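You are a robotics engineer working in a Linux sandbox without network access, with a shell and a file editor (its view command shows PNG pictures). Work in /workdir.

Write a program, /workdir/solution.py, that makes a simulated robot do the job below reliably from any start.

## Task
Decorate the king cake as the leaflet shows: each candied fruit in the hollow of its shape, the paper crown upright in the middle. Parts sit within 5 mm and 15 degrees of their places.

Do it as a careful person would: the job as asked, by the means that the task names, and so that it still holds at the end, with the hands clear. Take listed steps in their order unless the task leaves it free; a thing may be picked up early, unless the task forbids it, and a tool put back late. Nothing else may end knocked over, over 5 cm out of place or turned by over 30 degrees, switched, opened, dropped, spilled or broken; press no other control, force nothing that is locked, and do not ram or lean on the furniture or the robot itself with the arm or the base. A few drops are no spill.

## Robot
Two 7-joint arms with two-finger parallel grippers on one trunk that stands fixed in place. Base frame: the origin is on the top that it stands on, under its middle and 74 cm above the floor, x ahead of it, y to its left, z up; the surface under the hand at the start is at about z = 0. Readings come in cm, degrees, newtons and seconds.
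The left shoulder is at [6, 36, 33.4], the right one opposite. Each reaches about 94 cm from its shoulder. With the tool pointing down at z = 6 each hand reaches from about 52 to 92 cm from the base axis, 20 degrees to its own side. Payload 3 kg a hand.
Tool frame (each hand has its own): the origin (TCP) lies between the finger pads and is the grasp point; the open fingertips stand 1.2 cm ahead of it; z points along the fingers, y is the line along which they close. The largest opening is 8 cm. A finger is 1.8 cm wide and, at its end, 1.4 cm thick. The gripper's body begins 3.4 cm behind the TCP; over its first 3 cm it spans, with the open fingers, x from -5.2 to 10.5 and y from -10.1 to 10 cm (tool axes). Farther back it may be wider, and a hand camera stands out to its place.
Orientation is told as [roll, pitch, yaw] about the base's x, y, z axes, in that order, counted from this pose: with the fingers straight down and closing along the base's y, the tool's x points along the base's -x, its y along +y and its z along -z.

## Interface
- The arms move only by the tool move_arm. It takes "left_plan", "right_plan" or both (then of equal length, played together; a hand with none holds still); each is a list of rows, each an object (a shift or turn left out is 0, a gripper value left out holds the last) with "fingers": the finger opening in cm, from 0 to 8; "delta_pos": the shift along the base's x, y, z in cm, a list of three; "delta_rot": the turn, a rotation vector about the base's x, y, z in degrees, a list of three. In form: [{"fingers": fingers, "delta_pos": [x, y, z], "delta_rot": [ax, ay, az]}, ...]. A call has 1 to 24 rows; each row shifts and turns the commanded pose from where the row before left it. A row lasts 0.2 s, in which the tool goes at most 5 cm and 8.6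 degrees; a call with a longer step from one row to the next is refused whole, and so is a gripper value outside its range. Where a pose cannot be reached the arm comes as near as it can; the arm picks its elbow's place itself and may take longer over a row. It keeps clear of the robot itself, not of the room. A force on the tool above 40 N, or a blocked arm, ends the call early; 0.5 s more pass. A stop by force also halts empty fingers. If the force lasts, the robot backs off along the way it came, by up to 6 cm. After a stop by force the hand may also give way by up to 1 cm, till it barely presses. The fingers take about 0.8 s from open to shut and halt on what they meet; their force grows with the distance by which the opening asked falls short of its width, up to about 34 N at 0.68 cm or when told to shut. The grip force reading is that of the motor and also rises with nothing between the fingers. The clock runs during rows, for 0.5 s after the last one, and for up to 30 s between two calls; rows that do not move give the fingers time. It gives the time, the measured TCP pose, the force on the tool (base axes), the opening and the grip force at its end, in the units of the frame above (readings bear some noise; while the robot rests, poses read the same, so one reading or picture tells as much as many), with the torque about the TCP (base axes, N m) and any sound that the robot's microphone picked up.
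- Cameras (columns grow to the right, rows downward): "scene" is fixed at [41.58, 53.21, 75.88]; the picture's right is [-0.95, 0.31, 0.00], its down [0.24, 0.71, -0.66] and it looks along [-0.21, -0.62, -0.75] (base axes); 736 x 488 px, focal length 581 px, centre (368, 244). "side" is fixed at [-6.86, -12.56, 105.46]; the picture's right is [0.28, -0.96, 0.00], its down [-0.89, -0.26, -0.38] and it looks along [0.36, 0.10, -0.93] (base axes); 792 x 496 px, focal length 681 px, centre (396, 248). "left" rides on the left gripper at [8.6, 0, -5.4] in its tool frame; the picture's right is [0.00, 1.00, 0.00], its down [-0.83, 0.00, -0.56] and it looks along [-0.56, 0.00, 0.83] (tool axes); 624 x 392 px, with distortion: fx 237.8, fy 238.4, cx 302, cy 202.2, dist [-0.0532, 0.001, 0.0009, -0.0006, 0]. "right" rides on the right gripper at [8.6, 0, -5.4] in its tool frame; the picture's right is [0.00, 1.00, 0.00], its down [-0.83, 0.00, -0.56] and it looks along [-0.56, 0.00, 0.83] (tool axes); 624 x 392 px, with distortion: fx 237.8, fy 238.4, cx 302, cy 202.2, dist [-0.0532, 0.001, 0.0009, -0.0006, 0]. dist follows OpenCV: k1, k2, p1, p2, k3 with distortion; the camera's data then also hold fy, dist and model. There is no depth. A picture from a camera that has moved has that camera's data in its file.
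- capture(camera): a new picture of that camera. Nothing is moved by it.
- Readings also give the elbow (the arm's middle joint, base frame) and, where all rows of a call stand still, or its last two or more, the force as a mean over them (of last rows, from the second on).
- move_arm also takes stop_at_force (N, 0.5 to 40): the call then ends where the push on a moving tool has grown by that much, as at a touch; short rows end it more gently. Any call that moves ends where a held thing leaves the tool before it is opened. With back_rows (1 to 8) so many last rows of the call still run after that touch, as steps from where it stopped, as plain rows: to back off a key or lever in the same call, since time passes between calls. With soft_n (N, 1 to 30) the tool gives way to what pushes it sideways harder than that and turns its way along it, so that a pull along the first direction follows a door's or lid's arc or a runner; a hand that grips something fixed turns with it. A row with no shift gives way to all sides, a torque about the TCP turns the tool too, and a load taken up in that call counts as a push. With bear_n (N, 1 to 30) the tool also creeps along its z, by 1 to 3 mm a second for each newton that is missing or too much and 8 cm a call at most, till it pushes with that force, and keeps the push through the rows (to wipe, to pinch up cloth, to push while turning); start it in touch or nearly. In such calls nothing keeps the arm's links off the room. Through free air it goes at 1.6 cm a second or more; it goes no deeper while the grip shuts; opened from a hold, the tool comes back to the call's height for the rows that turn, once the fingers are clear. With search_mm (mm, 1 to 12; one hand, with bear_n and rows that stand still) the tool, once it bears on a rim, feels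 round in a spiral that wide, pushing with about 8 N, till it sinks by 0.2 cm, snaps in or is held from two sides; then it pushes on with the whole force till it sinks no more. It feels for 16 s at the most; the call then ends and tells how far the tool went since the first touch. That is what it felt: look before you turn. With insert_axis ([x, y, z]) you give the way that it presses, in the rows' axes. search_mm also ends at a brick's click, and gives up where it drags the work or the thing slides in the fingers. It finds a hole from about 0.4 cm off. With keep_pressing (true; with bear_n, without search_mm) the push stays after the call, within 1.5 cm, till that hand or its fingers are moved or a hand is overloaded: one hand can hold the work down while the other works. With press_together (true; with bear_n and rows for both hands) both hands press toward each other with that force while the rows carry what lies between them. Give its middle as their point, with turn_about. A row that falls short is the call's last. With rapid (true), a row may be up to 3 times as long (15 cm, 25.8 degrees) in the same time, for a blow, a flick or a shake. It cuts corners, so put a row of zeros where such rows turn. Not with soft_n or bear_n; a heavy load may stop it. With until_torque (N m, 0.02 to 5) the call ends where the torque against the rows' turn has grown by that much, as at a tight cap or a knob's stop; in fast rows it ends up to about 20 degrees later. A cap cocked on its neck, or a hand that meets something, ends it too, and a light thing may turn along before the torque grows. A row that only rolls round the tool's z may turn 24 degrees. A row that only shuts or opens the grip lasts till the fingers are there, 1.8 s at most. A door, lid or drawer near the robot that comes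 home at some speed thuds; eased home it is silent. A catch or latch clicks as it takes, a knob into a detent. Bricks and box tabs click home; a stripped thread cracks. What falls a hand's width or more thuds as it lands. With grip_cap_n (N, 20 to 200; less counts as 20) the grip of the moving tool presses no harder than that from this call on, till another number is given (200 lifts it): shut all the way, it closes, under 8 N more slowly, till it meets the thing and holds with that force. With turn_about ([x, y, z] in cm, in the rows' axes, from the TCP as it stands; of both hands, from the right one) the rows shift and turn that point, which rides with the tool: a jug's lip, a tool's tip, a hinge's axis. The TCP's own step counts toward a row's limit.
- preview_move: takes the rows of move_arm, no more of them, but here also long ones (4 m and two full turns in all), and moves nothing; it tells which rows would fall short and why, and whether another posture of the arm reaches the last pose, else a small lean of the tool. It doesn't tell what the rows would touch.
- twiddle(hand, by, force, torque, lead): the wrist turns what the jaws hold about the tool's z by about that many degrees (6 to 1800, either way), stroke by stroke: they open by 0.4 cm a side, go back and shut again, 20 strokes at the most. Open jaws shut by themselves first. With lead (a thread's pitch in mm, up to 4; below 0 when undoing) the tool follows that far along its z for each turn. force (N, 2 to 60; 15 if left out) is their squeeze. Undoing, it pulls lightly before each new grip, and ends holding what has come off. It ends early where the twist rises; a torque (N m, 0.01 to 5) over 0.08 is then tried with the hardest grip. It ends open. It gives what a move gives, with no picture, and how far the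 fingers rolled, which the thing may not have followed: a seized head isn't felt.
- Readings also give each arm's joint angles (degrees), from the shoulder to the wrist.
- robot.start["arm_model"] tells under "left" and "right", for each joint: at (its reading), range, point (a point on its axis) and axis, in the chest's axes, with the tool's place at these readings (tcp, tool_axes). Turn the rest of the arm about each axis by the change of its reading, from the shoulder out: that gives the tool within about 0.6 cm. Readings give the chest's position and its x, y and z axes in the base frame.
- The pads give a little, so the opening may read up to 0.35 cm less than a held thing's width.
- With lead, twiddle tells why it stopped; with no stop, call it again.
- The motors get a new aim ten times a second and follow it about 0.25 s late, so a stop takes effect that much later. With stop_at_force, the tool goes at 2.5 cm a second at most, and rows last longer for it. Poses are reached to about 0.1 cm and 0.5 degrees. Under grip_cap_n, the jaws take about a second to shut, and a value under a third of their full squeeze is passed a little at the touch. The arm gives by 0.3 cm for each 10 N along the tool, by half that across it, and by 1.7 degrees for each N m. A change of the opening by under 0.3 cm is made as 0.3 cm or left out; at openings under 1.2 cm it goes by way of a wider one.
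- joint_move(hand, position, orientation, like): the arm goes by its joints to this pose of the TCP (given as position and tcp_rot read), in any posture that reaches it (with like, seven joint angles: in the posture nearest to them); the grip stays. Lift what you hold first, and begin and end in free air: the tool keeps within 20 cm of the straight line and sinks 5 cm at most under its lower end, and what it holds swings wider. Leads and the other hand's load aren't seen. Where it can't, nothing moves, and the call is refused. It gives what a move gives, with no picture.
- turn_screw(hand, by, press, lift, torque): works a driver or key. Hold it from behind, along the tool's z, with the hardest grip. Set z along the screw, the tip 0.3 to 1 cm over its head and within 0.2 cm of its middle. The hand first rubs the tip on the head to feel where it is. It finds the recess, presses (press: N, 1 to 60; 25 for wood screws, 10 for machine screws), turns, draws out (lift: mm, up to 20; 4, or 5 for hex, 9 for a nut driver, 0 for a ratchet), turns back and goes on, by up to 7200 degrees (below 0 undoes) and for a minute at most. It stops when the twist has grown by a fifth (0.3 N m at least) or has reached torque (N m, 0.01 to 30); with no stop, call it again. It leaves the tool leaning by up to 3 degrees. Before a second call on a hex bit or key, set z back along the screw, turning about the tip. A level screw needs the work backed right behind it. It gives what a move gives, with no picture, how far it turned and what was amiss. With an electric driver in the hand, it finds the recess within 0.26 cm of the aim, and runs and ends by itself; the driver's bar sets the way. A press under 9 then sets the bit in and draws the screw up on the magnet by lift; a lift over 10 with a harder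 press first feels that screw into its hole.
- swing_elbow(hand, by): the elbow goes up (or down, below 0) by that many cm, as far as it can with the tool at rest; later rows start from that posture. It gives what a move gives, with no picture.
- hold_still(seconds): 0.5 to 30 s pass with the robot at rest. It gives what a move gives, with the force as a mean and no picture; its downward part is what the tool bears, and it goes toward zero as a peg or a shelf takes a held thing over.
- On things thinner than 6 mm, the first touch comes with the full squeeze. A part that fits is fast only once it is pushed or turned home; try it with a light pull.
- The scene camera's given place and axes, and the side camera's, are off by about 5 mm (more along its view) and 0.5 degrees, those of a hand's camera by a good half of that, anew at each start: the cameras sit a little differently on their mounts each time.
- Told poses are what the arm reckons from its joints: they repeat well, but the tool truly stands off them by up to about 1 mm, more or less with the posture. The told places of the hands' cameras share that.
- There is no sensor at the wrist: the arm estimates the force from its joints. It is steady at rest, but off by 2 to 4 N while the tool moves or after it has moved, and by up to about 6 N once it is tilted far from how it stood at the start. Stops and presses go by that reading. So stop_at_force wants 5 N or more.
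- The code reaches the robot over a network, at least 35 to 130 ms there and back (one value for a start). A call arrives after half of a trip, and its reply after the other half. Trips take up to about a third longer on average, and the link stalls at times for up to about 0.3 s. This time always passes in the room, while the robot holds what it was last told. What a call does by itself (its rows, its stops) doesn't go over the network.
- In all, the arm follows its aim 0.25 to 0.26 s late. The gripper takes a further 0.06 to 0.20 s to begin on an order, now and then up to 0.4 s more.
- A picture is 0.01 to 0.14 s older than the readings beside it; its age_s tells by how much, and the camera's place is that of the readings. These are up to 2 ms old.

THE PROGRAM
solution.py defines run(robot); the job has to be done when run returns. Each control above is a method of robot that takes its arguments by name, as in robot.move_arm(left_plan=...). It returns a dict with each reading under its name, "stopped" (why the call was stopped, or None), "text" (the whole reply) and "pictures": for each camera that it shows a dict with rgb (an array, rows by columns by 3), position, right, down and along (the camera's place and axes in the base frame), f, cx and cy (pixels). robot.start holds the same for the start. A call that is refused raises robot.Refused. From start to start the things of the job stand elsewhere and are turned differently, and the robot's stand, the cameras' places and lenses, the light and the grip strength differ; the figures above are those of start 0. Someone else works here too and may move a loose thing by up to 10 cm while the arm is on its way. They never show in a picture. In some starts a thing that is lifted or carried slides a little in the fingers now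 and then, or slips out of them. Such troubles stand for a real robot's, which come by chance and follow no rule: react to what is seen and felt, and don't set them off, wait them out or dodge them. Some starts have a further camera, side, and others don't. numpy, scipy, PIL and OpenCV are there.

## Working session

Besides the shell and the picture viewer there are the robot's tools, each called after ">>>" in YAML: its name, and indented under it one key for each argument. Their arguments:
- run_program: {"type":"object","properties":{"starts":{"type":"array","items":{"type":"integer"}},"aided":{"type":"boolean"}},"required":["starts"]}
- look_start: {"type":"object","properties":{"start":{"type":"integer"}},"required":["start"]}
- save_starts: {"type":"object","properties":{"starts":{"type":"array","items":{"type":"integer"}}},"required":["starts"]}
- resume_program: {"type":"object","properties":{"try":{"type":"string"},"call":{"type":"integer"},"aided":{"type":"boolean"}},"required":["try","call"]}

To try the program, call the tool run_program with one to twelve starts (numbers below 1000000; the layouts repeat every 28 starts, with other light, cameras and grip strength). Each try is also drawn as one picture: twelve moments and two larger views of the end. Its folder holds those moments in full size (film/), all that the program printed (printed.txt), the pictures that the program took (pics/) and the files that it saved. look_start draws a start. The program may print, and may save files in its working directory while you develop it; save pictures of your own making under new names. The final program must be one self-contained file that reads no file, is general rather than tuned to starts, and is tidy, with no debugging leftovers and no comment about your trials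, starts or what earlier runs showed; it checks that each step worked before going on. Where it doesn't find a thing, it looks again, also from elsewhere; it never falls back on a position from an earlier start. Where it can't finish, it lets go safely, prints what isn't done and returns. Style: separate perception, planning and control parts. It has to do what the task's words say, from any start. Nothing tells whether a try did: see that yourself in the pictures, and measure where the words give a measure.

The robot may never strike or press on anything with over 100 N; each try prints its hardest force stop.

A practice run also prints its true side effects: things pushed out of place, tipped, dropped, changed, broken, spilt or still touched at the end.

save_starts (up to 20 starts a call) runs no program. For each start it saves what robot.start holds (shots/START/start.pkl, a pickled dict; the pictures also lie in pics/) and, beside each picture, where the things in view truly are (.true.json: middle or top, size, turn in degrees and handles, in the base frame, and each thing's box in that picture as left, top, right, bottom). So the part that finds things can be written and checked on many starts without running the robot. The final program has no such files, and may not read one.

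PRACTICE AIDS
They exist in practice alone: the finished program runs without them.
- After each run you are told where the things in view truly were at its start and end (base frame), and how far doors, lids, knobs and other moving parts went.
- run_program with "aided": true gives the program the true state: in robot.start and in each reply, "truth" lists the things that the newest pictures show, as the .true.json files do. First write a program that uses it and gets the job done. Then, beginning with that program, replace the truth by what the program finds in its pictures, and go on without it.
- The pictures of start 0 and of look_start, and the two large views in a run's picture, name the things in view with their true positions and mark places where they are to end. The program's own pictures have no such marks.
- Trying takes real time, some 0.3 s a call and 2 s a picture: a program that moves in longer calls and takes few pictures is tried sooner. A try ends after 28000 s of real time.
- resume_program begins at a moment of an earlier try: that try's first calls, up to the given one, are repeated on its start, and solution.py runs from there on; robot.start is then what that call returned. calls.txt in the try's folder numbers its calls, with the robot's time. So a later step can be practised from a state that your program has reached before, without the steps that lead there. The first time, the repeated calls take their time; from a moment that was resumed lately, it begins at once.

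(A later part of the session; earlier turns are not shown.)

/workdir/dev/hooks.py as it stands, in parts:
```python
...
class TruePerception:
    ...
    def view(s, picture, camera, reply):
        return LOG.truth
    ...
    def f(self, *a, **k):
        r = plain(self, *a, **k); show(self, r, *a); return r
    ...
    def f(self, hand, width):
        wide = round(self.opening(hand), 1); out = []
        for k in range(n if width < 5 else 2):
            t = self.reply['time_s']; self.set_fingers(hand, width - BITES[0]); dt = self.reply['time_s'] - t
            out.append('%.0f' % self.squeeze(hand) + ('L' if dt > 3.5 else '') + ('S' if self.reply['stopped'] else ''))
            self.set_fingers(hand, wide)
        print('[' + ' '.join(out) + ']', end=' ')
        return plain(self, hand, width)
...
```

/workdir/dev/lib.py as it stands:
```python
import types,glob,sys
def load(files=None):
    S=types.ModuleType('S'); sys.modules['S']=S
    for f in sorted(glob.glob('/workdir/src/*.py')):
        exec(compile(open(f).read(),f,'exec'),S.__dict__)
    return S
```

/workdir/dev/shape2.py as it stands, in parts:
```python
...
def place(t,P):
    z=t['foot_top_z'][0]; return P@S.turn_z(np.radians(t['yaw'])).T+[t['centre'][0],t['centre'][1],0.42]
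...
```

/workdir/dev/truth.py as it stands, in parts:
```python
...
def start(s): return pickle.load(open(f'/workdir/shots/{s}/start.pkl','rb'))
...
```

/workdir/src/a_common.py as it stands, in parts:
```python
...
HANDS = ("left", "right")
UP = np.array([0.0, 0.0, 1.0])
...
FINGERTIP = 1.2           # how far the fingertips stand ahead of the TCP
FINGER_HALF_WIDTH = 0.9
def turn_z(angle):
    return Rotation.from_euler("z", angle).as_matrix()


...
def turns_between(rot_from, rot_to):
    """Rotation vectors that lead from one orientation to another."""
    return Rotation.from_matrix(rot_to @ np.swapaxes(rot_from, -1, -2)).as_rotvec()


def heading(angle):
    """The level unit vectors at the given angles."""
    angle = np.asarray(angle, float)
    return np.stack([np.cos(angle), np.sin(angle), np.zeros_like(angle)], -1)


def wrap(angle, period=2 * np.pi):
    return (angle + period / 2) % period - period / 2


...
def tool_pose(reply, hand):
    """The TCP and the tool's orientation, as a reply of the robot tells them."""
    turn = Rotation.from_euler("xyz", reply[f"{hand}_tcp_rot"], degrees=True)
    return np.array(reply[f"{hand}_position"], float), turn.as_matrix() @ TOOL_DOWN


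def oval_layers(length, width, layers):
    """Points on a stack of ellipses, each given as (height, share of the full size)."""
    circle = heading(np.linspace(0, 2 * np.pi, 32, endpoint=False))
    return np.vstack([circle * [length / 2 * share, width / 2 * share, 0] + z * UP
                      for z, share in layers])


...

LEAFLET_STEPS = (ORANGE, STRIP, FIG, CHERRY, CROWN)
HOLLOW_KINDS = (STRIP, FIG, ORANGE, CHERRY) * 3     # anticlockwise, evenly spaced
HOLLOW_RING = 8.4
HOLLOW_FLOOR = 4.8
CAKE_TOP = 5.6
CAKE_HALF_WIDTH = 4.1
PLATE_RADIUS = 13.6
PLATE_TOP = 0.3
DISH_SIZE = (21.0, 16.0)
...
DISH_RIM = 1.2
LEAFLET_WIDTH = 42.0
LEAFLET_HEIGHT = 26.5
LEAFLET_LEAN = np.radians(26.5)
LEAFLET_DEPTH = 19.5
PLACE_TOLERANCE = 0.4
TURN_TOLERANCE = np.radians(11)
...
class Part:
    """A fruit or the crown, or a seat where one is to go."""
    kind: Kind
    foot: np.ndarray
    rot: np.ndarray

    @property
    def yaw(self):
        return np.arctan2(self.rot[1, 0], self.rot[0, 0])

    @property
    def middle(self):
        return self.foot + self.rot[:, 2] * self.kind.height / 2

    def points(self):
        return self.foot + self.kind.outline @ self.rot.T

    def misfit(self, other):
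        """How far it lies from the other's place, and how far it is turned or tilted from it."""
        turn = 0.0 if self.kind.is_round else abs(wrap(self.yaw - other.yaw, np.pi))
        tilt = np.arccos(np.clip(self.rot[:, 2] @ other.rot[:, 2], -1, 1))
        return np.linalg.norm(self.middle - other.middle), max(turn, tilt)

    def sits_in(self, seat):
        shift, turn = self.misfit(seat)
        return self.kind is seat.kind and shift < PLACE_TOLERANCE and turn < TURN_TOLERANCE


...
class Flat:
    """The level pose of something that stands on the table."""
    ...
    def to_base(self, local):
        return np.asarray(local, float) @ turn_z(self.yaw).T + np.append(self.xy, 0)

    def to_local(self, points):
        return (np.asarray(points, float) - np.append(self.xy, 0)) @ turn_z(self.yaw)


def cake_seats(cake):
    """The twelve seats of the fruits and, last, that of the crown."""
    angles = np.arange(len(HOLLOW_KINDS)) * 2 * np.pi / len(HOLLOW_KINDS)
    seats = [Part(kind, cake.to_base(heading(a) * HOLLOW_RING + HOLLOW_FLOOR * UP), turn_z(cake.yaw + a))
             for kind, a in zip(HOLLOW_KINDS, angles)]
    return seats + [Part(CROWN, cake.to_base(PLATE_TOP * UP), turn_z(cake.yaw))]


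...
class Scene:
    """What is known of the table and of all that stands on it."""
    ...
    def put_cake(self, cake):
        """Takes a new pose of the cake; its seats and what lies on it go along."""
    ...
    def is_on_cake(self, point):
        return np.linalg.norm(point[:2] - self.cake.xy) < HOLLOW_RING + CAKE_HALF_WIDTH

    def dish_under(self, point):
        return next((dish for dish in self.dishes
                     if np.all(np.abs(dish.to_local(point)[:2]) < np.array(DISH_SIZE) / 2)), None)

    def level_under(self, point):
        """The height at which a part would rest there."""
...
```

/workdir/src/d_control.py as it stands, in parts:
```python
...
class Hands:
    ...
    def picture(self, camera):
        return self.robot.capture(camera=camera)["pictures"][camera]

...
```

```bash
cd /workdir && python3 - <<'EOF'
import re
s=open('src/a_common.py').read()
a=s.index('def oval_layers'); b=s.index('LEAFLET_STEPS =')
s=s[:a]+'''def oval(length, width, squareness=2.0, count=32):
    """Points round a level oval; it is an ellipse at a squareness of 2."""
    circle = heading(np.linspace(0, 2 * np.pi, count, endpoint=False))
    return circle / np.linalg.norm(circle, squareness, axis=1, keepdims=True) * [length / 2, width / 2, 0]


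def layered(length, width, layers, squareness=2.0):
    """Points on a stack of ovals, each given as (height, share of the full size)."""
    return np.vstack([oval(length, width, squareness) * share + z * UP for z, share in layers])


def bevelled_bar(length, width, height, bevel):
    half = np.array([length, width, height]) / 2
    corners = np.array(list(itertools.product((-1, 1), repeat=3)))
    faces = [corners * (half - bevel * (1 - axis)) for axis in np.eye(3)]
    return np.vstack(faces) + height / 2 * UP


def crown_wall(radius, band, height):
    """The flat pieces of a crown's wall, two to each spike."""
    foot = heading(np.linspace(0, 2 * np.pi, 2 * CROWN_SPIKES + 1)) * radius
    top = foot + np.resize([height, band], len(foot))[:, None] * UP
    return tuple(np.vstack([foot[i:i + 2], top[i:i + 2]]) for i in range(2 * CROWN_SPIKES))


@dataclass(frozen=True)
class Colour:
    """Ranges of hue (degrees, red at 0), saturation and brightness."""
    hue: tuple
    saturation: tuple
    brightness: tuple = (-10, 300)

    def match(self, rgb):
        """From 0 to 1, how well each pixel of a picture fits."""
        hue, saturation, brightness = cv2.split(cv2.cvtColor(np.maximum(rgb, 0), cv2.COLOR_RGB2HSV))
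        fit = 1.0
        for value, (low, high), soft in ((wrap(hue, 360), self.hue, 6), (saturation, self.saturation, 0.12),
                                         (brightness, self.brightness, 20)):
            fit = fit * np.clip(np.minimum(value - low, high - value) / soft + 0.5, 0, 1)
        return fit


@dataclass(frozen=True, eq=False)
class Kind:
    """A kind of part. Its frame lies in the middle of its foot, x along its length."""
    name: str
    length: float
    width: float
    height: float
    grip_level: float      # height of the fingertips over its foot while it is held
    colour: Colour
    pieces: tuple          # sets of points whose hulls make up its shape
    hollow: tuple = ()     # length, width and squareness of its hollow in the cake
    period: float = 0.0    # the least turn after which it looks the same; 0 if it always does

    @property
    def is_round(self):
        return self.length == self.width


CROWN_SPIKES = 8
ORANGE = Kind("orange", 3.7, 2.0, 1.5, 0.4, Colour((11, 39), (0.62, 2)),
              (layered(3.64, 1.92, [(0, 0.66), (0.25, 0.97), (0.55, 1), (0.9, 0.94), (1.25, 0.73), (1.5, 0.33)], 1.8),),
              (4.75, 2.5, 2.1), np.pi)
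STRIP = Kind("pumpkin strip", 3.7, 1.4, 1.4, 0.5, Colour((65, 140), (0.28, 2)),
             (bevelled_bar(3.57, 1.35, 1.36, 0.16),), (4.83, 1.9, 4.6), np.pi)
FIG = Kind("fig", 2.8, 2.8, 2.8, 0.45, Colour((-50, 9), (0.18, 0.66), (-10, 170)),
           (layered(2.74, 2.74, [(0, 0.51), (0.3, 0.92), (0.7, 1), (1.1, 0.99), (1.5, 0.8), (2.8, 0.04)]),),
           (3.3, 3.3, 2.3))
CHERRY = Kind("cherry", 2.1, 2.1, 1.9, 0.45, Colour((-12, 10), (0.6, 2)),
              (layered(1.97, 1.97, [(0, 0.6), (0.25, 0.82), (0.6, 0.99), (0.95, 1), (1.3, 0.97), (1.65, 0.76),
                                    (1.87, 0.22)]),), (2.6, 2.6, 2.4))
CROWN = Kind("paper crown", 5.6, 5.6, 4.0, 2.7, Colour((17, 52), (0.68, 2)),
             crown_wall(2.78, 2.6, 4.0), period=2 * np.pi / CROWN_SPIKES)

'''+s[b:]
s=s.replace('HOLLOW_RING = 8.4','HOLLOW_RING = 8.2').replace('PLATE_TOP = 0.3','PLATE_TOP = 0.4').replace('CAKE_HALF_WIDTH = 4.1','CAKE_HALF_WIDTH = 4.2')
s=s.replace('HOLLOW_FLOOR = 4.8\n','HOLLOW_FLOOR = 4.8\nHOLLOW_RIM = 5.16\n')
s=s.replace('''    rot: np.ndarray

    @property
    def yaw''','''    rot: np.ndarray
    doubt: float = np.inf    # how far off its measured place may be

    @property
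    def yaw''')
s=s.replace('''    def points(self):
        return self.foot + self.kind.outline @ self.rot.T
''','''    def pieces(self):
        return [self.foot + piece @ self.rot.T for piece in self.kind.pieces]

    def points(self):
        return np.vstack(self.pieces())
''')
open('src/a_common.py','w').write(s)
EOF
cat > src/b_perception.py <<'EOF'


# ======================================================================================
# Perception
# ======================================================================================

WOOD = Colour((22, 38), (0.32, 0.68), (25, 300))
WHITE = Colour((-200, 200), (-1, 0.28), (70, 300))
CRUMB = Colour((33, 58), (0.28, 0.85))
CRUST = Colour((6, 32), (0.56, 2))
DARK_LEVEL = 12.0       # added to pixel values so that their logarithms stay calm in the dark
MOUNT_SPREAD = np.array([0.3, 0.3, 0.4, 0.006, 0.006, 0.006])
TABLE_SPAN = ((-10, 90), (-130, 100))


class View:
    """A picture with its camera's pose and lens. The correction of the pose is shared and may change."""

    def __init__(self, picture, camera, correction):
        self.camera, self.correction = camera, correction
        self.told_position = np.array(picture["position"], float)
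        self.told_axes = np.column_stack([picture["right"], picture["down"], picture["along"]])
        self.focal = np.array([picture["f"], picture.get("fy", picture["f"])])
        self.centre = np.array([picture["cx"], picture["cy"]])
        self.distortion = np.array(picture.get("dist", np.zeros(5)), float)
        self.logs = {0: np.log(np.float32(picture["rgb"]) + DARK_LEVEL)}
        self.clear = np.pad(np.ones(np.array(picture["rgb"].shape[:2]) - 6, np.uint8), 3)

    @property
    def position(self):
        return self.told_position + self.told_axes @ self.correction[:3]

    @property
    def axes(self):
        return self.told_axes @ Rotation.from_rotvec(self.correction[3:]).as_matrix()

    def project(self, points):
        local = (points - self.position) @ self.axes
        flat = local[..., :2] / np.maximum(local[..., 2:], 0.4 * np.linalg.norm(local, axis=-1, keepdims=True))
        k1, k2, p1, p2, k3 = self.distortion
        square = np.sum(flat ** 2, -1, keepdims=True).clip(None, 4)
        bent = flat * (1 + square * (k1 + square * (k2 + square * k3)) + 2 * flat @ [[p2], [p1]]) + square * [p2, p1]
        return np.where(local[..., 2:] > 0, self.centre + self.focal * bent, -1e3)

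    def point_at(self, pixel, level):
        """Where the pixel's ray meets a height."""
        flat = cv2.undistortPoints(((pixel - self.centre) / self.focal).reshape(1, 1, 2), np.eye(3), self.distortion)
        ray = self.axes @ np.append(flat, 1)
        return self.position + ray * (level - self.position[2]) / min(ray[2], -1e-3)

    def scale_at(self, point):
        """Pixels to the cm."""
        return self.focal[0] / max((point - self.position) @ self.axes[:, 2], 1.0)

    def slant_at(self, point):
        ray = self.position - point
        return np.arccos(ray[2] / np.linalg.norm(ray))

    def blurred(self, blur):
        if blur not in self.logs:
            self.logs[blur] = cv2.GaussianBlur(self.logs[0], (0, 0), blur)
        return self.logs[blur]

    def sample(self, pixels, blur=0.8):
        """Logarithms of the colours at a table of pixels."""
        return cv2.remap(self.blurred(blur), np.float32(pixels), None, cv2.INTER_LINEAR)

    def shows(self, pixels):
        return mask_at(self.clear, pixels)

    def mask_of(self, bodies, margin=0):
        """The pixels that convex bodies cover, each given by points."""
        mask = np.zeros_like(self.clear)
        for body in bodies:
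            pixels = self.project(body)
            pixels = pixels[pixels[:, 0] != -1e3]
            if len(pixels):
                cv2.fillConvexPoly(mask, cv2.convexHull(np.int32(np.round(pixels * 16))), 1, shift=4)
        return cv2.dilate(mask, np.ones((2 * margin + 1,) * 2, np.uint8))


def colours(logs):
    return np.exp(logs) - np.float32(DARK_LEVEL)


def mask_at(mask, pixels):
    column, row = np.moveaxis(np.clip(np.round(pixels), 0, np.array(mask.shape[::-1]) - 1).astype(int), -1, 0)
    return mask[row, column] > 0


def finger_bodies(opening):
    """The pad and the shank of each finger, in the tool frame."""
    def section(z, inner, outer, half_width):
        return [(x, opening / 2 + y, z) for x in (-half_width, half_width) for y in (inner, outer)]
    pad = section(FINGERTIP, 0, 1.4, FINGER_HALF_WIDTH) + section(-0.7, 0, 1.5, FINGER_HALF_WIDTH)
    shank = section(-0.4, 0.7, 1.6, FINGER_HALF_WIDTH) + section(-3.4, 1.3, 3.4, 1.2)
    return [np.array(body) * [1, side, 1] for body in (pad, shank) for side in (-1, 1)]


# ---- patterns of colour, seen from above -------------------------------------------------

def grid(xs, ys, level=0.0):
    return np.stack(np.meshgrid(xs, ys, [level], indexing="ij"), -1)[:, :, 0]


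def from_above(views, points, colour):
    """For each view, how well the points of a grid show the colour, and which of them it shows at all."""
    pixels = [view.project(points) for view in views]
    shown = np.array([view.shows(where) for view, where in zip(views, pixels)])
    return shown * np.array([colour.match(colours(view.sample(where))) for view, where in zip(views, pixels)]), shown


@dataclass(frozen=True)
class Pattern:
    """How a flat thing looks: regions(points in its frame) gives each colour's share of the points."""
    regions: callable
    level: float
    radius: float

    def scores(self, views, xs, ys, yaws):
        """How well it fits at each yaw and place, from -1 to 1."""
        step = xs[1] - xs[0]
        pad = int(self.radius / step) + 1
        around = grid(*[np.arange(-pad, pad + 1) * step] * 2)
        points = grid(*[axis[0] + np.arange(-pad, len(axis) + pad) * step for axis in (xs, ys)], self.level)
        evidence, scores = {}, np.zeros((len(yaws), len(xs), len(ys)))
        for score, yaw in zip(scores, yaws):
            regions = {colour: share / share.sum() for colour, share in self.regions(around @ turn_z(yaw)).items()}
            for colour, share in regions.items():
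                if colour not in evidence:
                    matches, shown = from_above(views, points, colour)
                    evidence[colour] = np.float32(matches.sum(0) / np.maximum(shown.sum(0), 1))
                kernel = share - (sum(regions.values()) - share) / (len(regions) - 1)
                score += cv2.filter2D(evidence[colour], -1, kernel)[pad:-pad, pad:-pad] / len(regions)
        return scores

    def find(self, views, span, yaws, step, apart_from=()):
        """Its best pose within a span of x and y, not on the given flats, and the score there."""
        for _ in range(2):
            xs, ys = (np.arange(low, high + step, step) for low, high in span)
            scores = self.scores(views, xs, ys, yaws)
            for flat in apart_from:
                scores[:, np.linalg.norm(grid(xs, ys)[..., :2] - flat.xy, axis=2) < self.radius] = -1
            turn, row, column = np.unravel_index(scores.argmax(), scores.shape)
            best = Flat(np.array([xs[row], ys[column]]), yaws[turn])
            span, step = best.xy[:, None] + [-1.5 * step, 1.5 * step], step / 3
            yaws = best.yaw + np.linspace(-0.75, 0.75, 7) * (yaws[1] - yaws[0])
        return best, scores.max()


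def ramp(depth):
    """The share of a grid's cell that lies within an edge, at that depth from it."""
    return np.clip(depth / 0.4 + 0.5, 0, 1)


def dish_regions(points):
    over = np.abs(points[..., :2]) - np.array(DISH_SIZE) / 2 + 2
    outside = np.linalg.norm(np.maximum(over, 0), axis=-1) + np.minimum(over.max(-1), 0) - 2
    return {WHITE: ramp(-outside) * ramp(outside + 2.5), WOOD: ramp(outside) * ramp(2 - outside)}


def leaflet_regions(points):
    behind, within = points[..., 0], LEAFLET_WIDTH / 2 - np.abs(points[..., 1])
    sheet = ramp(behind) * ramp(within)
    near = ramp(behind + 2) * ramp(1.5 - behind) * ramp(within + 4)
    return {WHITE: sheet * near, WOOD: (1 - sheet) * near}


def cake_regions(points):
    hollows = 0
    for seat in cake_seats(Flat(np.zeros(2), 0.0))[:-1]:
        length, width, squareness = seat.kind.hollow
        local = ((points - seat.foot) @ seat.rot)[..., :2] / [length / 2, width / 2]
        hollows = hollows + ramp((1 - np.linalg.norm(local, squareness, axis=-1)) * width / 2)
    ring = ramp(CAKE_HALF_WIDTH - 0.8 - np.abs(np.linalg.norm(points, axis=-1) - HOLLOW_RING))
    return {CRUMB: hollows, CRUST: ring * (1 - hollows)}


DISH_PATTERN = Pattern(dish_regions, DISH_RIM - 0.2, 15.5)
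LEAFLET_PATTERN = Pattern(leaflet_regions, 0.0, LEAFLET_WIDTH / 2 + 5)
CAKE_PATTERN = Pattern(cake_regions, HOLLOW_RIM, HOLLOW_RING + CAKE_HALF_WIDTH)


# ---- outlines ----------------------------------------------------------------------------

@dataclass
class Outline:
    """Points of a thing that lie on its outline in a view, with the outward normals in the picture."""
    view: View
    colour: Colour
    points: np.ndarray
    normals: np.ndarray
    share: float    # how much of the whole outline they stand for

    @classmethod
    def of(cls, view, pieces, colour, count=48):
        """The outline of a body of convex pieces, as far as the picture shows it."""
        points, normals = [], []
        for piece in pieces:
            pixels = view.project(piece)
            loop = cv2.convexHull(np.float32(pixels), returnPoints=False)[:, 0]
            loop = np.append(loop, loop[0])
            sides = np.diff(pixels[loop], axis=0)
            run = np.append(0, np.cumsum(np.linalg.norm(sides, axis=1) + 1e-6))
            stations = np.linspace(0, run[-1], 2 * max(count // len(pieces), 10) + 1)[1::2]
            points.append(np.column_stack([np.interp(stations, run, axis) for axis in piece[loop].T]))
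            normals.append((sides[:, ::-1] * [1, -1] / np.diff(run)[:, None])[np.searchsorted(run, stations) - 1])
        points, normals = np.vstack(points), np.vstack(normals)
        whole = cls(view, colour, points, normals, 1.0)
        if len(pieces) > 1:
            whole = replace(whole.only(~mask_at(view.mask_of(pieces), view.project(points) + 2 * normals)), share=1.0)
        return whole.only(view.shows(view.project(whole.points) + normals_step(whole.normals)))

    def only(self, keep):
        return replace(self, points=self.points[keep], normals=self.normals[keep],
                       share=self.share * keep.sum() / max(len(keep), 1))

    def scores(self, shifts, blur):
        """For each shift, how clearly an edge with the thing's colour on its inner side runs along it."""
        if len(self.points) < 4:
            return np.zeros(len(shifts))
        pixels, step = self.view.project(self.points + shifts[:, None]), 1.3 * blur * self.normals
        deep, inner, outer, far = (self.view.sample(pixels + times * step, blur) for times in (-2, -1, 1, 2))
        jump = inner - outer
        contrast = np.linalg.norm(jump - 0.5 * jump.mean(-1, keepdims=True), axis=-1)
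        belongs = self.colour.match(colours(deep)) * (1 - 0.5 * self.colour.match(colours(far)))
        return np.mean(belongs * contrast / (contrast + 0.25), axis=1)

    def best_shift(self, directions, reach, blur, stiffness=0.0):
        """The shift within reach along two directions that fits best, and its score."""
        steps = np.linspace(-reach, reach, 2 * int(reach * self.view.scale_at(self.points.mean(0)) / blur + 1.5) + 1)
        shifts = grid(steps, steps).reshape(-1, 3)[:, :2] @ directions
        scores = self.scores(shifts, blur)
        best = np.argmax(scores - stiffness * np.sum(shifts ** 2, 1))
        return shifts[best], scores[best]


def normals_step(normals):
    return normals
EOF
python3 - <<'EOF'
import sys; sys.path.insert(0,'/workdir/dev')
import lib,data,cv2,numpy as np,pickle
S=lib.load(); x=pickle.load(open('/workdir/dev/shape2.pkl','rb'))[48:].reshape(8,6)
ims=[]
for r,ri,idx in (('013_start0',0,(2,10,13)),('013_start18',3,(55,97,98))):
    st,C=data.run(r)
    for i in idx:
        c=C[i]; h=c['camera']; v=S.View(c['pic'],h,x[2*ri+(h=='right')]); p,R=S.tool_pose(c['read'],h)
        m=v.mask_of([p+b@R.T for b in S.finger_bodies(c['read'][h+'_opening'])])
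        im=c['pic']['rgb'][:,:,::-1].copy(); im[(m>0)&(cv2.erode(m,np.ones((3,3)))==0)]=(255,0,0); ims.append(cv2.resize(im[230:,40:560],None,fx=1.8,fy=1.8))
cv2.imwrite('/workdir/dev/t.png',np.vstack([np.hstack(ims[i:i+2]) for i in range(0,6,2)]))
EOF
```

```text
(no output)
```

View /workdir/dev/t.png

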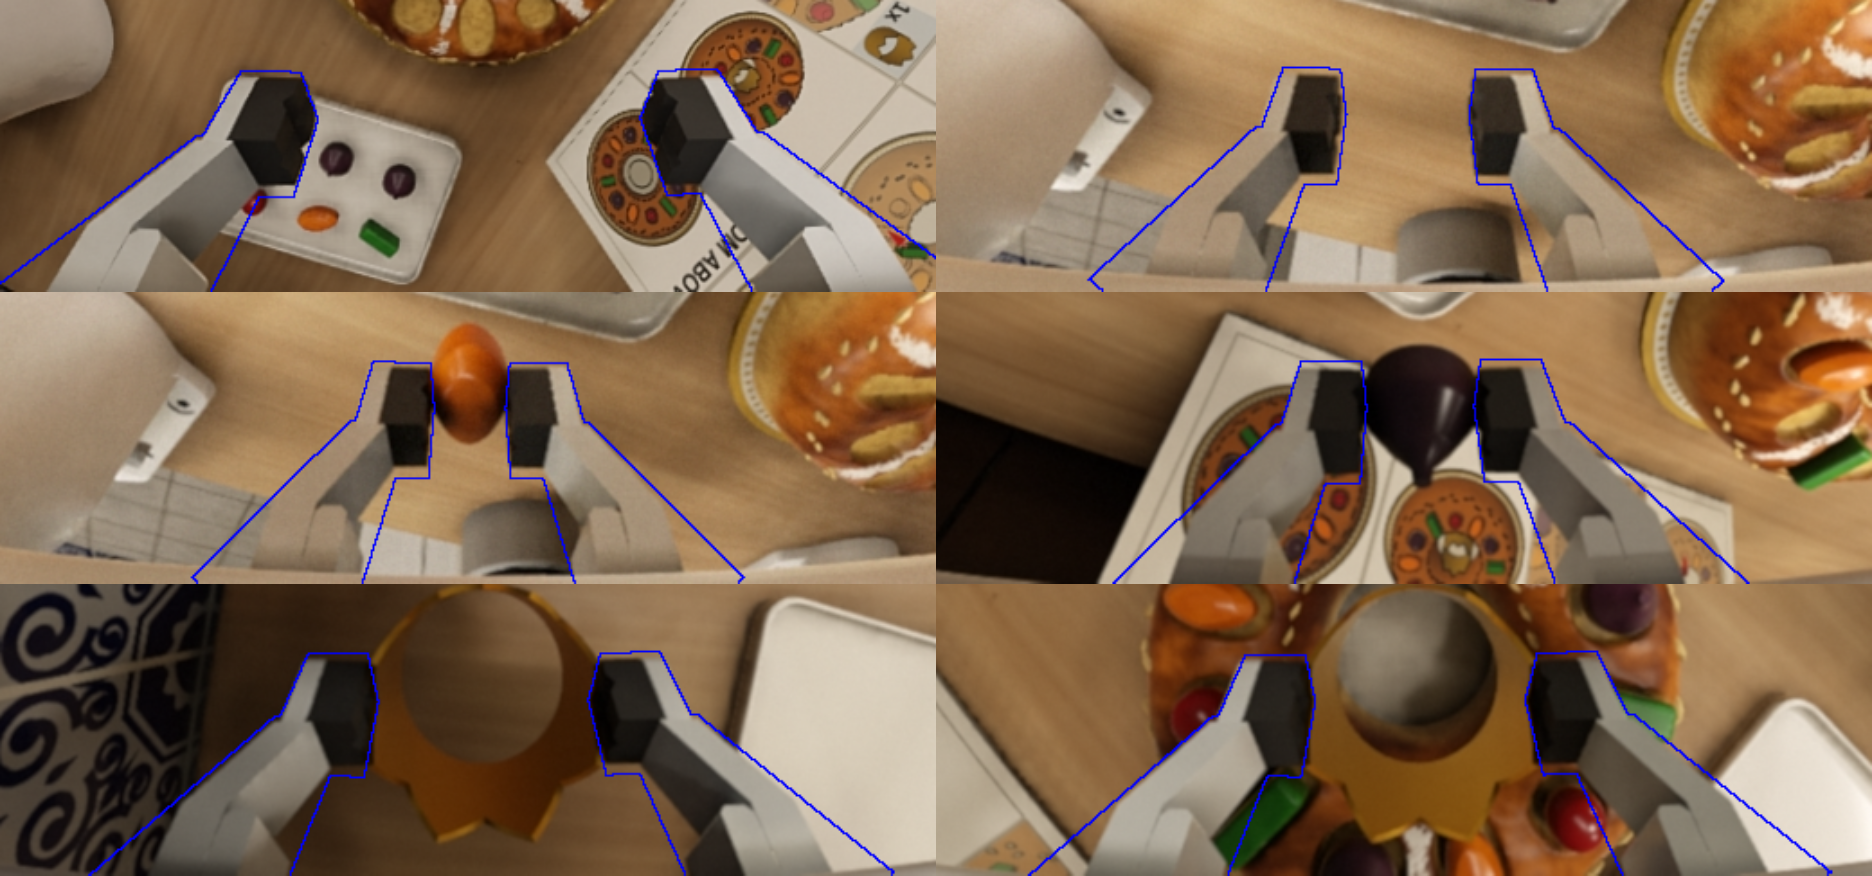

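```bash
cd /workdir && python3 - <<'EOF'
s=open('src/b_perception.py').read()
s=s[:s.index('def normals_step')].rstrip()+'\n'
s=s.replace("view.project(whole.points) + normals_step(whole.normals)","view.project(whole.points) + whole.normals")
s=s.replace('''TABLE_SPAN = ((-10, 90), (-130, 100))
''','''TABLE_SPAN = ((-10, 90), (-130, 100))
LEVEL_WAYS = np.eye(3)[:2]
COARSE_BLUR, FINE_BLUR = 1.6, 0.8
CLEAR_OUTLINE, FAINT_OUTLINE = 0.33, 0.2
''')
s+='''

def hollow_rim(seat):
    rim = oval(*seat.kind.hollow)
    return seat.foot + (rim + (HOLLOW_RIM - HOLLOW_FLOOR - 0.04 * rim[:, :1] ** 2) * UP) @ seat.rot.T


def cake_hull(cake):
    outer = 2 * (HOLLOW_RING + CAKE_HALF_WIDTH)
    return cake.to_base(layered(outer, outer, [(0, 1), (3.5, 1), (5, 0.9), (CAKE_TOP, 0.75)]))


def leaflet_hull(leaflet):
    top = LEAFLET_HEIGHT * np.array([np.tan(LEAFLET_LEAN), 0, 1])
    return leaflet.to_base([share * top + [0, y, 0] for share in np.linspace(0, 1, 6)
                            for y in np.linspace(-0.52, 0.52, 9) * LEAFLET_WIDTH])


# ---- the scene ---------------------------------------------------------------------------

class Perception:
    """Keeps the scene up to date from pictures."""

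    def __init__(self, scene, start):
        self.scene = scene
        self.corrections = {camera: np.zeros(6) for camera in start["pictures"]}
        self.sightings = []     # view, point in the cake's frame and pixel, for the hand cameras' calibration

    def view(self, picture, camera, reply):
        view = View(picture, camera, self.corrections[camera])
        if camera in HANDS:
            position, rot = tool_pose(reply, camera)
            fingers = [position + body @ rot.T for body in finger_bodies(reply[f"{camera}_opening"])]
            view.clear[view.mask_of(fingers) > 0] = 0
            view.clear[int(0.945 * len(view.clear)):] = 0
        return view

    # ---- the table ----

    def find_edges(self, views):
        """The table reaches as far as its top has been seen."""
        xs, ys = (np.arange(low, high, 1.0) for low, high in TABLE_SPAN)
        wood = from_above(views, grid(xs, ys), WOOD)[0].max(0) > 0.5
        labels, count = ndimage.label(ndimage.binary_opening(wood, np.ones((4, 4))))
        rows, columns = np.nonzero((labels > 0) & (np.bincount(labels.ravel())[labels] > 150))
        if not count or not len(rows):
            return
        self.scene.far_edge, self.scene.right_edge = xs[rows.max()], ys[columns.min()]
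        if self.scene.dishes:
            beside = max(dish.to_base(oval(*DISH_SIZE, 8))[:, 1].max() for dish in self.scene.dishes)
            lane = (xs > CLUTTER_FRONT + 2) & (xs < self.scene.cake.xy[0] + PLATE_RADIUS - 2)
            taken = ndimage.binary_opening(~wood[lane] & (ys > beside + 1), np.ones((4, 4))).any(0)
            self.scene.left_edge = ys[taken].min(initial=ys[-1]) - 1

    def find_leaflet(self, views):
        x, y = self.scene.cake.xy
        leaflet, score = LEAFLET_PATTERN.find(views, ((x + 5, x + 35), (y - 25, y + 25)),
                                              np.radians(np.arange(-30, 31, 3)), 0.6)
        if score > 0.35:
            self.scene.leaflets = [leaflet]
        return score > 0.35

    def find_dishes(self, views):
        x, y = self.scene.cake.xy
        self.scene.dishes = []
        while len(self.scene.dishes) < 2:
            dish, score = DISH_PATTERN.find(views, ((x - 22, x + 22), (y - 50, y + 50)),
                                            np.radians(np.arange(0, 180, 6)), 0.6, self.scene.dishes)
            if score < 0.5:
                break
            self.scene.dishes.append(dish)

    # ---- the cake ----

    def find_cake(self, views, near=None):
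        """Looks for the ring of hollows, all over the table or near a place."""
        span, yaws = TABLE_SPAN, np.radians(np.arange(-60, 60, 4))
        if near:
            span, yaws = near.xy[:, None] + [-13, 13], near.yaw + yaws / (2 if self.landmark_parts() else 1)
        cake, score = CAKE_PATTERN.find(views, span, yaws, 0.4 if near else 0.6)
        if score > 0.2:
            self.scene.put_cake(cake)
        return score > 0.2

    def landmark_parts(self):
        return [part for part in self.scene.parts if self.scene.is_on_cake(part.foot)]

    def sight_cake(self, view, reach):
        """The empty hollows and the fruits that are in plain view: where each is expected, its shift, its score."""
        fruits = [part for part in self.landmark_parts() if part.kind is not CROWN]
        marks = [(part.middle, self.outline_of(view, part)) for part in fruits]
        marks += [(hollow_rim(seat).mean(0), Outline.of(view, [hollow_rim(seat)], CRUMB))
                  for seat in self.scene.seats[:-1] if all(part.misfit(seat)[0] > 2.5 for part in fruits)]
        found = []
        for point, outline in marks:
            if outline.share > 0.7 and view.slant_at(point) < np.radians(55):
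                shift, _ = outline.best_shift(LEVEL_WAYS, reach, COARSE_BLUR)
                more, score = replace(outline, points=outline.points + shift).best_shift(LEVEL_WAYS, 0.2, FINE_BLUR)
                found.append((point, shift + more, score))
        return found

    def fit_cake(self, view, calibrate):
        """Refines the cake's pose. To calibrate, it fits the hand cameras' mounts too, to all such views."""
        cake = self.scene.cake
        fresh = [(view, cake.to_local(point), view.project(point + shift))
                 for point, shift, score in self.sight_cake(view, 1.0) if score > FAINT_OUTLINE]
        if len(fresh) < 6:
            return False
        self.sightings = self.sightings + [fresh] if calibrate else []
        groups = [(group[0][0], np.array([s[1] for s in group]), np.array([s[2] for s in group]))
                  for group in self.sightings or [fresh]]
        mounts = [self.corrections[hand] for hand in HANDS if calibrate]

        def misses(values):
            for mount, correction in zip(mounts, values[3:].reshape(-1, 6)):
                mount[:] = correction * MOUNT_SPREAD
            pose = Flat(values[:2], values[2])
            return np.concatenate([(seen.project(pose.to_base(points)) - pixels).ravel()
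                                   for seen, points, pixels in groups] + [values[3:]])

        first = np.concatenate([cake.xy, [cake.yaw], *(mount / MOUNT_SPREAD for mount in mounts)])
        best = least_squares(misses, first, loss="soft_l1").x
        self.scene.put_cake(Flat(best[:2], best[2]))
        return np.median(np.abs(misses(best))) < 1.5

    def cake_has_moved(self, view):
        marks = self.sight_cake(view, 0.6)
        steady = [score > FAINT_OUTLINE and np.linalg.norm(shift) < 0.35 for _, shift, score in marks]
        return len(marks) >= 3 and np.mean(steady) < 0.3

    # ---- the parts ----

    def outline_of(self, view, part):
        """The part's outline without what the cake hides of it."""
        outline = Outline.of(view, part.pieces(), part.kind.colour, 96 if part.kind is CROWN else 48)
        rays, hidden = view.position - outline.points, np.zeros(len(outline.points), bool)
        for level, half_width in ((HOLLOW_RIM, CAKE_HALF_WIDTH - 1.2), (3.2, CAKE_HALF_WIDTH)):
            way = rays * np.maximum(level - outline.points[:, 2:], 0) / rays[:, 2:]
            from_middle = np.linalg.norm((outline.points + way)[:, :2] - self.scene.cake.xy, axis=1)
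            hidden |= (np.linalg.norm(way[:, :2], axis=1) > 0.4) & (np.abs(from_middle - HOLLOW_RING) < half_width)
        return outline.only(~hidden)

    def fit_part(self, view, part, reach, turn, ways=LEVEL_WAYS, stiffness=0.0):
        """The part, shifted and turned to where its outline fits best, and the score there."""
        coarse_turns = np.linspace(-1, 1, 2 * int(turn / 0.2 + 0.5) + 1) * min(turn, part.kind.period / 2)
        stages = ((reach, COARSE_BLUR, coarse_turns, stiffness),
                  (0.2, FINE_BLUR, np.linspace(-0.12, 0.12, 7), stiffness))
        for reach, blur, turns, stiffness in stages:
            tries = []
            for angle in turns if part.kind.period and len(turns) > 1 else [0.0]:
                turned = replace(part, rot=part.rot @ turn_z(angle))
                outline = self.outline_of(view, turned)
                if outline.share > 0.25:
                    shift, score = outline.best_shift(ways, reach, blur, stiffness)
                    tries.append((replace(turned, foot=turned.foot + shift), score))
            if not tries:
                return part, 0.0
            part, score = max(tries, key=lambda fit: fit[1])
        return part, score

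    @staticmethod
    def doubt(view, part):
        return 0.03 + 0.004 * np.linalg.norm(view.position - part.middle) / np.cos(view.slant_at(part.middle)) ** 2

    def measure(self, view, part, reach=0.8, turn=0.4):
        """Fits the part near where it is known to be and blends the result in. False if it is not there."""
        seen, score = self.fit_part(view, part, reach, turn)
        if score < FAINT_OUTLINE or self.colour_share(view, seen) < 0.3:
            return False
        old, new = min(part.doubt, 10) + 0.05, self.doubt(view, seen)
        weight = 1.0 if seen.misfit(part)[0] > 2 * (old + new) else old ** 2 / (old ** 2 + new ** 2)
        part.foot = part.foot + weight * (seen.foot - part.foot)
        part.rot = Rotation.from_rotvec(weight * turns_between(part.rot, seen.rot)).as_matrix() @ part.rot
        part.doubt = new * np.sqrt(weight)
        return True

    @staticmethod
    def colour_share(view, part):
        """How much of the part's place in the picture has its colour or is too dark to tell."""
        rgb = colours(view.blurred(FINE_BLUR)[view.mask_of(part.pieces()) & view.clear > 0])[None]
        if not rgb.size:
            return 1.0
        return np.maximum(part.kind.colour.match(rgb), rgb.max(-1) < 18).mean()

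    def is_in_sight(self, view, part):
        return (np.linalg.norm(view.position - part.middle) < 50 and view.slant_at(part.middle) < np.radians(58)
                and self.outline_of(view, part).share > 0.65)

    def spot_parts(self, view, but=None):
        """Measures the loose parts in sight anew, forgets those that are gone and adds new ones."""
        parts = self.scene.parts
        missed = [part for part in parts if part is not but and not self.scene.is_on_cake(part.foot)
                  and self.is_in_sight(view, part) and not self.measure(view, part, 0.6, 0.2)]
        covered = [cake_hull(self.scene.cake), *map(leaflet_hull, self.scene.leaflets)]
        free = view.clear & ~view.mask_of(covered + [part.points() for part in parts if part not in missed], 3)
        fresh = [part for kind in LEAFLET_STEPS for part in self.new_parts(view, kind, free)]
        for part in missed:
            if self.colour_share(view, part) < 0.2 or any(
                    other.kind is part.kind and other.misfit(part)[0] < part.kind.length for other in fresh):
                parts.remove(part)
        parts += fresh

    def new_parts(self, view, kind, free):
        """Parts of the kind among the blobs of its colour in the free pixels."""
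        mask = np.uint8(kind.colour.match(colours(view.blurred(FINE_BLUR))) > 0.5) & free
        mask = cv2.morphologyEx(mask, cv2.MORPH_CLOSE, np.ones((5, 5) if kind is CROWN else (3, 3), np.uint8))
        found = []
        for blob in cv2.findContours(mask, cv2.RETR_EXTERNAL, cv2.CHAIN_APPROX_SIMPLE)[0]:
            moments = cv2.moments(cv2.convexHull(blob))
            if moments["m00"] < 25:
                continue
            guess = self.part_at(view, kind, np.array([moments["m10"], moments["m01"]]) / moments["m00"])
            size = cv2.contourArea(cv2.convexHull(np.float32(view.project(guess.points()))))
            if not (0.3 < moments["m00"] / size < 2.5 and self.scene.is_on_table(guess.foot)
                    and self.is_in_sight(view, guess)):
                continue
            part, score = self.fit_part(view, guess, 0.3 * kind.length, np.pi / 2)
            rivals = [other for other in self.scene.parts + found if other.kind is not kind]
            if (score > CLEAR_OUTLINE and self.colour_share(view, part) > 0.45
                    and all(other.misfit(part)[0] > 1.2 for other in rivals + found)):
                found.append(replace(part, doubt=self.doubt(view, part)))
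        return found

    def part_at(self, view, kind, pixel):
        level = 0.0
        for _ in range(2):
            middle = view.point_at(pixel, level + kind.height / 2)
            level = self.scene.level_under(middle)
        return Part(kind, middle - kind.height / 2 * UP, np.eye(3))

    def measure_held(self, view, pose, load):
        """The held part's pose in the tool frame, or None if it is not between the fingers."""
        position, rot = pose
        expected = Part(load.kind, position + rot @ load.foot, rot @ load.rot)
        part, score = self.fit_part(view, expected, 0.7, 0.4, rot.T[[0, 2]], stiffness=0.2)
        if score < FAINT_OUTLINE:
            return None
        return Part(load.kind, rot.T @ (part.foot - position), rot.T @ part.rot)
'''
open('src/b_perception.py','w').write(s)
s=open('src/a_common.py').read()
s=s.replace('PLACE_TOLERANCE = 0.4','CLUTTER_FRONT = 16.0    # x from which on other things may stand\nPLACE_TOLERANCE = 0.4')
s=s.replace('''    def dish_under''','''    def is_on_table(self, point):
        return -5 < point[0] < self.far_edge and self.right_edge < point[1] < self.left_edge

    def dish_under''')
open('src/a_common.py','w').write(s)
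EOF
cat > dev/replay.py <<'EOF'
import sys,time,pickle; sys.path.insert(0,'dev')
import lib,data,cv2,numpy as np
S=lib.load(); np.set_printoptions(precision=2,suppress=True,linewidth=200)
K={'candied orange':S.ORANGE,'candied cherry':S.CHERRY,'candied fig':S.FIG,'candied pumpkin strip':S.STRIP,'paper crown':S.CROWN}
def tpart(t):
    k=K[t['name']]; return S.Part(k,np.array([*t['centre'][:2],t['foot_top_z'][0]]),S.turn_z(np.radians(t['yaw'])))
def survey(r,verbose=True):
    st,C=data.run(r); sc=S.Scene(); E=S.Perception(sc,st); T={}
    for c in C[:10]:
        for t in c['truth']: T[(t['name'],round(t['centre'][1]))]=t
    V=lambda c:E.view(c['pic'],c['camera'],c['read'])
    t0=time.time(); vs=[E.view(p,k,st) for k,p in st['pictures'].items()]+[V(c) for c in C[:2]]
    ok=E.find_cake(vs); hv=[v for v in vs if v.camera in S.HANDS]
    if verbose: print(r,'cake',ok,sc.cake,[t['centre'] for t in T.values() if t['name']=='king cake'],round(time.time()-t0,1))
    for i,c in enumerate(C[2:10]):
        v=V(c); hv.append(v)
        if i==0: E.find_cake([v],sc.cake)
        if 'circle' in c['where']: ok=E.fit_cake(v,True)
    if verbose: print(' ',ok,sc.cake.xy,np.degrees(sc.cake.yaw).round(2),*[E.corrections[h]*[1,1,1,57.3,57.3,57.3] for h in S.HANDS],round(time.time()-t0,1))
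    E.find_leaflet(hv); E.find_dishes(hv); E.find_edges(hv)
    if verbose:
        for t in T.values():
            if t['name']=='leaflet': y=np.radians(t['yaw']+90); print('  leaflet true',np.array(t['centre'][:2])-9.65*S.heading(y)[:2],t['yaw']+90,end='')
            if t['name']=='fruit dish': print('  dish true',t['centre'][:2],(t['yaw']+90)%180,end='')
        print('\n  ',[(f.xy,round(np.degrees(f.yaw))) for f in sc.leaflets+sc.dishes],'far',sc.far_edge-sc.cake.xy[0],'right',sc.right_edge-sc.cake.xy[1],'left',sc.left_edge-sc.cake.xy[1],round(time.time()-t0,1))
    for v in hv[4:]: E.spot_parts(v)
    if verbose:
        TP=[tpart(t) for t in T.values() if t['name'] in K]
        for p in sc.parts:
            q=min([q for q in TP if q.kind is p.kind],key=lambda q:q.misfit(p)[0],default=p); print('  ',p.kind.name[:3],p.foot-q.foot,round(np.degrees(p.misfit(q)[1])),end='')
        print('\n  ',len(sc.parts),'parts',round(time.time()-t0,1))
    return st,C,sc,E,V
if __name__=='__main__':
    for r in sys.argv[1:]: survey(r)
EOF
OMP_NUM_THREADS=1 python3 dev/replay.py 013_start0 013_start1 013_start9 013_start18
```

```text
013_start0 cake True Flat(xy=array([34.1, -7.9]), yaw=np.float64(0.0)) [[33.7, -8.0, 2.8]] 0.6
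  True [33.73 -8.  ] -0.08 [-0.2   0.08  0.33  0.11  0.02  0.18] [ 0.08 -0.1  -0.53  0.13  0.11 -0.19] 1.3
  leaflet true [51.77 -3.43] -4.0  dish true [34.7, -36.1] 12.0  dish true [31.7, 17.3] 12.0  leaflet true [47.35 69.  ] 0.0
   [(array([52.03, -3.5 ]), -4), (array([ 34.63, -36.1 ]), 12), (array([31.83, 17.3 ]), 12)] far 55.27435050336827 right -59.99787865236587 left 52.00212134763413 2.5
   ora [-0.08 -0.03 -0.  ] 1   ora [ 0.11 -0.02 -0.  ] 1   pum [-0.04 -0.02  0.  ] 0   pum [0.15 0.03 0.  ] 0   fig [-0.18 -0.04  0.  ] 0   fig [-0.06  0.05  0.  ] 0   che [-0.04  0.05  0.  ] 0   che [ 0.05 -0.03  0.  ] 0   fig [0.02 0.08 0.  ] 0   che [ 0.01  0.06 -0.  ] 0   ora [-0.05  0.1  -0.  ] 0   pap [-0.03  0.06 -0.  ] 0
   12 parts 3.9
013_start1 cake True Flat(xy=array([33.9, -8.3]), yaw=np.float64(0.0)) [[33.7, -8.0, 2.8]] 0.5
  True [33.77 -7.99] 0.23 [-0.09 -0.4  -0.49 -0.01  0.06  0.14] [-0.15  0.01 -0.36 -0.08  0.01 -0.14] 1.2
  leaflet true [ 49.35 -12.17] 1.0  dish true [28.0, -33.6] 177.0  dish true [24.9, 18.3] 165.0  leaflet true [47.35 69.  ] 0.0
   [(array([ 49.67, -11.69]), 2), (array([24.87, 18.31]), 165), (array([ 28.07, -33.49]), 177)] far 55.23253100924657 right -66.01383224575878 left 54.98616775424122 2.3
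   ora [ 0.05  0.08 -0.  ] 2   pum [0.01 0.01 0.  ] 0   pum [ 0.08 -0.01  0.  ] 2   fig [-0.05  0.1  -0.  ] 0   pum [0.05 0.01 0.  ] 1   fig [0.07 0.04 0.  ] 0   che [0.05 0.1  0.  ] 0   che [0.14 0.05 0.  ] 0   ora [ 0.05  0.11 -0.  ] 3   fig [-0.02  0.05  0.  ] 0   che [0.09 0.08 0.  ] 0   ora [ 5.41 21.84 -0.4 ] 15   ora [ 0.01 -0.   -0.  ] 2   pap [ 0.09 -0.24  0.  ] 0
   14 parts 4.3
013_start9 cake True Flat(xy=array([ 33.9, -38.3]), yaw=np.float64(0.0)) [[33.7, -38.0, 2.8]] 0.5
  True [ 33.73 -38.04] 0.21 [ 0.36 -0.05 -0.23 -0.09  0.19 -0.23] [ 0.11 -0.14 -0.24  0.17 -0.05  0.22] 1.3
  leaflet true [ 50.76 -33.19] -3.0  dish true [31.0, -66.8] 17.0  dish true [33.5, -11.9] 172.0  leaflet true [47.45 39.  ] 0.0
   [(array([ 51.03, -33.34]), -3), (array([ 31.03, -66.74]), 18), (array([ 33.43, -11.94]), 172)] far 55.271695458372676 right -59.95668909479119 left 60.04331090520881 2.4
   ora [-0.01 -0.03 -0.  ] 0   ora [-0.01  0.03 -0.  ] 2   pum [-0.03 -0.03  0.  ] 1   pum [-0.05  0.05  0.  ] 1   pum [-0.   -0.02  0.  ] 0   fig [-0.05  0.    0.  ] 0   fig [-0.05 -0.01  0.  ] 0   che [-0.06 -0.01  0.  ] 0   fig [-0.07  0.1   0.  ] 0   ora [ 0.01  0.02 -0.  ] 2   che [ 5.52 -0.51  0.  ] 0   che [-0.03 -0.01  0.  ] 0   pap [-0.   -0.12  0.  ] 0
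   13 parts 4.7
013_start18 cake True Flat(xy=array([29.1,  6.9]), yaw=np.float64(0.0)) [[28.7, 7.0, 2.8]] 0.5
  True [28.72  7.01] 0.45 [-0.07 -0.15 -0.32  0.1   0.09 -0.12] [-0.21 -0.06  0.01 -0.24  0.05  0.11] 1.2
  leaflet true [48.15 -0.57] 1.0  dish true [31.9, -18.9] 169.0  dish true [27.2, 30.3] 0.0
   [(array([48.42, -0.49]), 2), (array([27.02, 30.51]), 0), (array([ 32.02, -18.69]), 170)] far 60.284531465852936 right -60.010234813022954 left 57.989765186977046 2.3
   ora [ 0.11  0.08 -0.  ] 0   ora [-0.08  0.03 -0.  ] 0   pum [0.09 0.03 0.  ] 1   pum [0.11 0.12 0.  ] 1   pum [-0.09 -0.03  0.  ] 0   fig [0.  0.1 0. ] 0   fig [-0.03  0.13  0.  ] 0   fig [-0.06  0.   -0.  ] 0   che [5.53 0.26 0.  ] 0   ora [-0.04 -0.02  0.  ] 2   che [0.   0.03 0.  ] 0   che [0.03 0.05 0.  ] 0   ora [-1.28 26.04 -0.4 ] 6   pap [0.09 0.09 0.  ] 0
   14 parts 4.1
```

```bash
cd /workdir && cat > dev/dbg1.py <<'EOF'
import sys; sys.path.insert(0,'dev')
from replay import *
ims=[];tops=[]
for r in ['013_start1','013_start9','013_start18']:
    st,C,sc,E,V=survey(r,False)
    hv=[E.view(p,k,st) for k,p in st['pictures'].items() if k in S.HANDS]+[V(c) for c in C[:10]]
    xs,ys=(np.arange(l,h,1.) for l,h in S.TABLE_SPAN); w,sh=S.from_above(hv,S.grid(xs,ys),S.WOOD)
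    tops.append(cv2.resize(np.uint8(np.dstack([w.max(0),w.sum(0)/np.maximum(sh.sum(0),1),sh.any(0)*.4])*255)[::-1,::-1],(624,272),interpolation=0))
    c=C[5]; im=c['pic']['rgb'][:,:,::-1].copy(); v=V(c)
    for p in sc.parts:
        for q in v.project(E.outline_of(v,p).points): cv2.circle(im,tuple(np.int32(q)),0,(255,0,0))
    ims.append(im); print({(t['name'],tuple(np.round(np.array(t['centre'])-[*sc.cake.xy,0],1)),tuple(t['size'])) for c in C for t in c['truth'] if t['name'] not in K})
cv2.imwrite('dev/t.png',np.vstack([np.hstack(ims),np.hstack(tops)]))
EOF
OMP_NUM_THREADS=1 python3 dev/dbg1.py | sed 's/np.float64//g'
```

```text
{('leaflet', ((25.2), (-4.0), (13.3)), (42.0, 19.3, 26.5)), ('leaflet', ((23.2), (77.0), (13.3)), (42.0, 19.3, 26.5)), ('king cake', ((-0.1), (-0.0), (2.8)), (27.2, 27.2, 5.6)), ('brown cap', ((-8.6), (54.0), (0.8)), (4.4, 4.4, 1.6)), ('cinnamon shaker', ((0.9), (53.5), (4.1)), (5.0, 5.0, 8.2)), ('fruit dish', ((-8.9), (26.3), (0.6)), (16.0, 21.0, 1.2)), ('fruit dish', ((-5.8), (-25.6), (0.6)), (16.0, 21.0, 1.2))}
{('leaflet', ((23.4), (77.0), (13.3)), (42.0, 19.3, 26.5)), ('king cake', ((-0.0), (0.0), (2.8)), (27.2, 27.2, 5.6)), ('fruit dish', ((-2.7), (-28.8), (0.6)), (16.0, 21.0, 1.2)), ('fruit dish', ((-0.2), (26.1), (0.6)), (16.0, 21.0, 1.2)), ('leaflet', ((26.7), (4.3), (13.3)), (42.0, 19.3, 26.5)), ('brown cap', ((-8.5), (54.0), (0.8)), (4.4, 4.4, 1.6)), ('silver sieve', ((0.5), (63.0), (1.2)), (4.8, 4.8, 2.3)), ('cinnamon shaker', ((1.0), (53.5), (4.1)), (5.0, 5.0, 8.2))}
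{('king cake', ((-0.0), (-0.0), (2.8)), (27.2, 27.2, 5.6)), ('silver sieve', ((0.5), (63.0), (1.2)), (4.8, 4.8, 2.3)), ('brown cap', ((-8.5), (54.0), (0.8)), (4.4, 4.4, 1.6)), ('leaflet', ((23.3), (77.0), (13.3)), (42.0, 19.3, 26.5)), ('cinnamon shaker', ((1.0), (53.5), (4.1)), (5.0, 5.0, 8.2)), ('fruit dish', ((-1.5), (23.3), (0.6)), (16.0, 21.0, 1.2)), ('leaflet', ((29.1), (-7.4), (13.3)), (42.0, 19.3, 26.5)), ('fruit dish', ((3.2), (-25.9), (0.6)), (16.0, 21.0, 1.2))}
```

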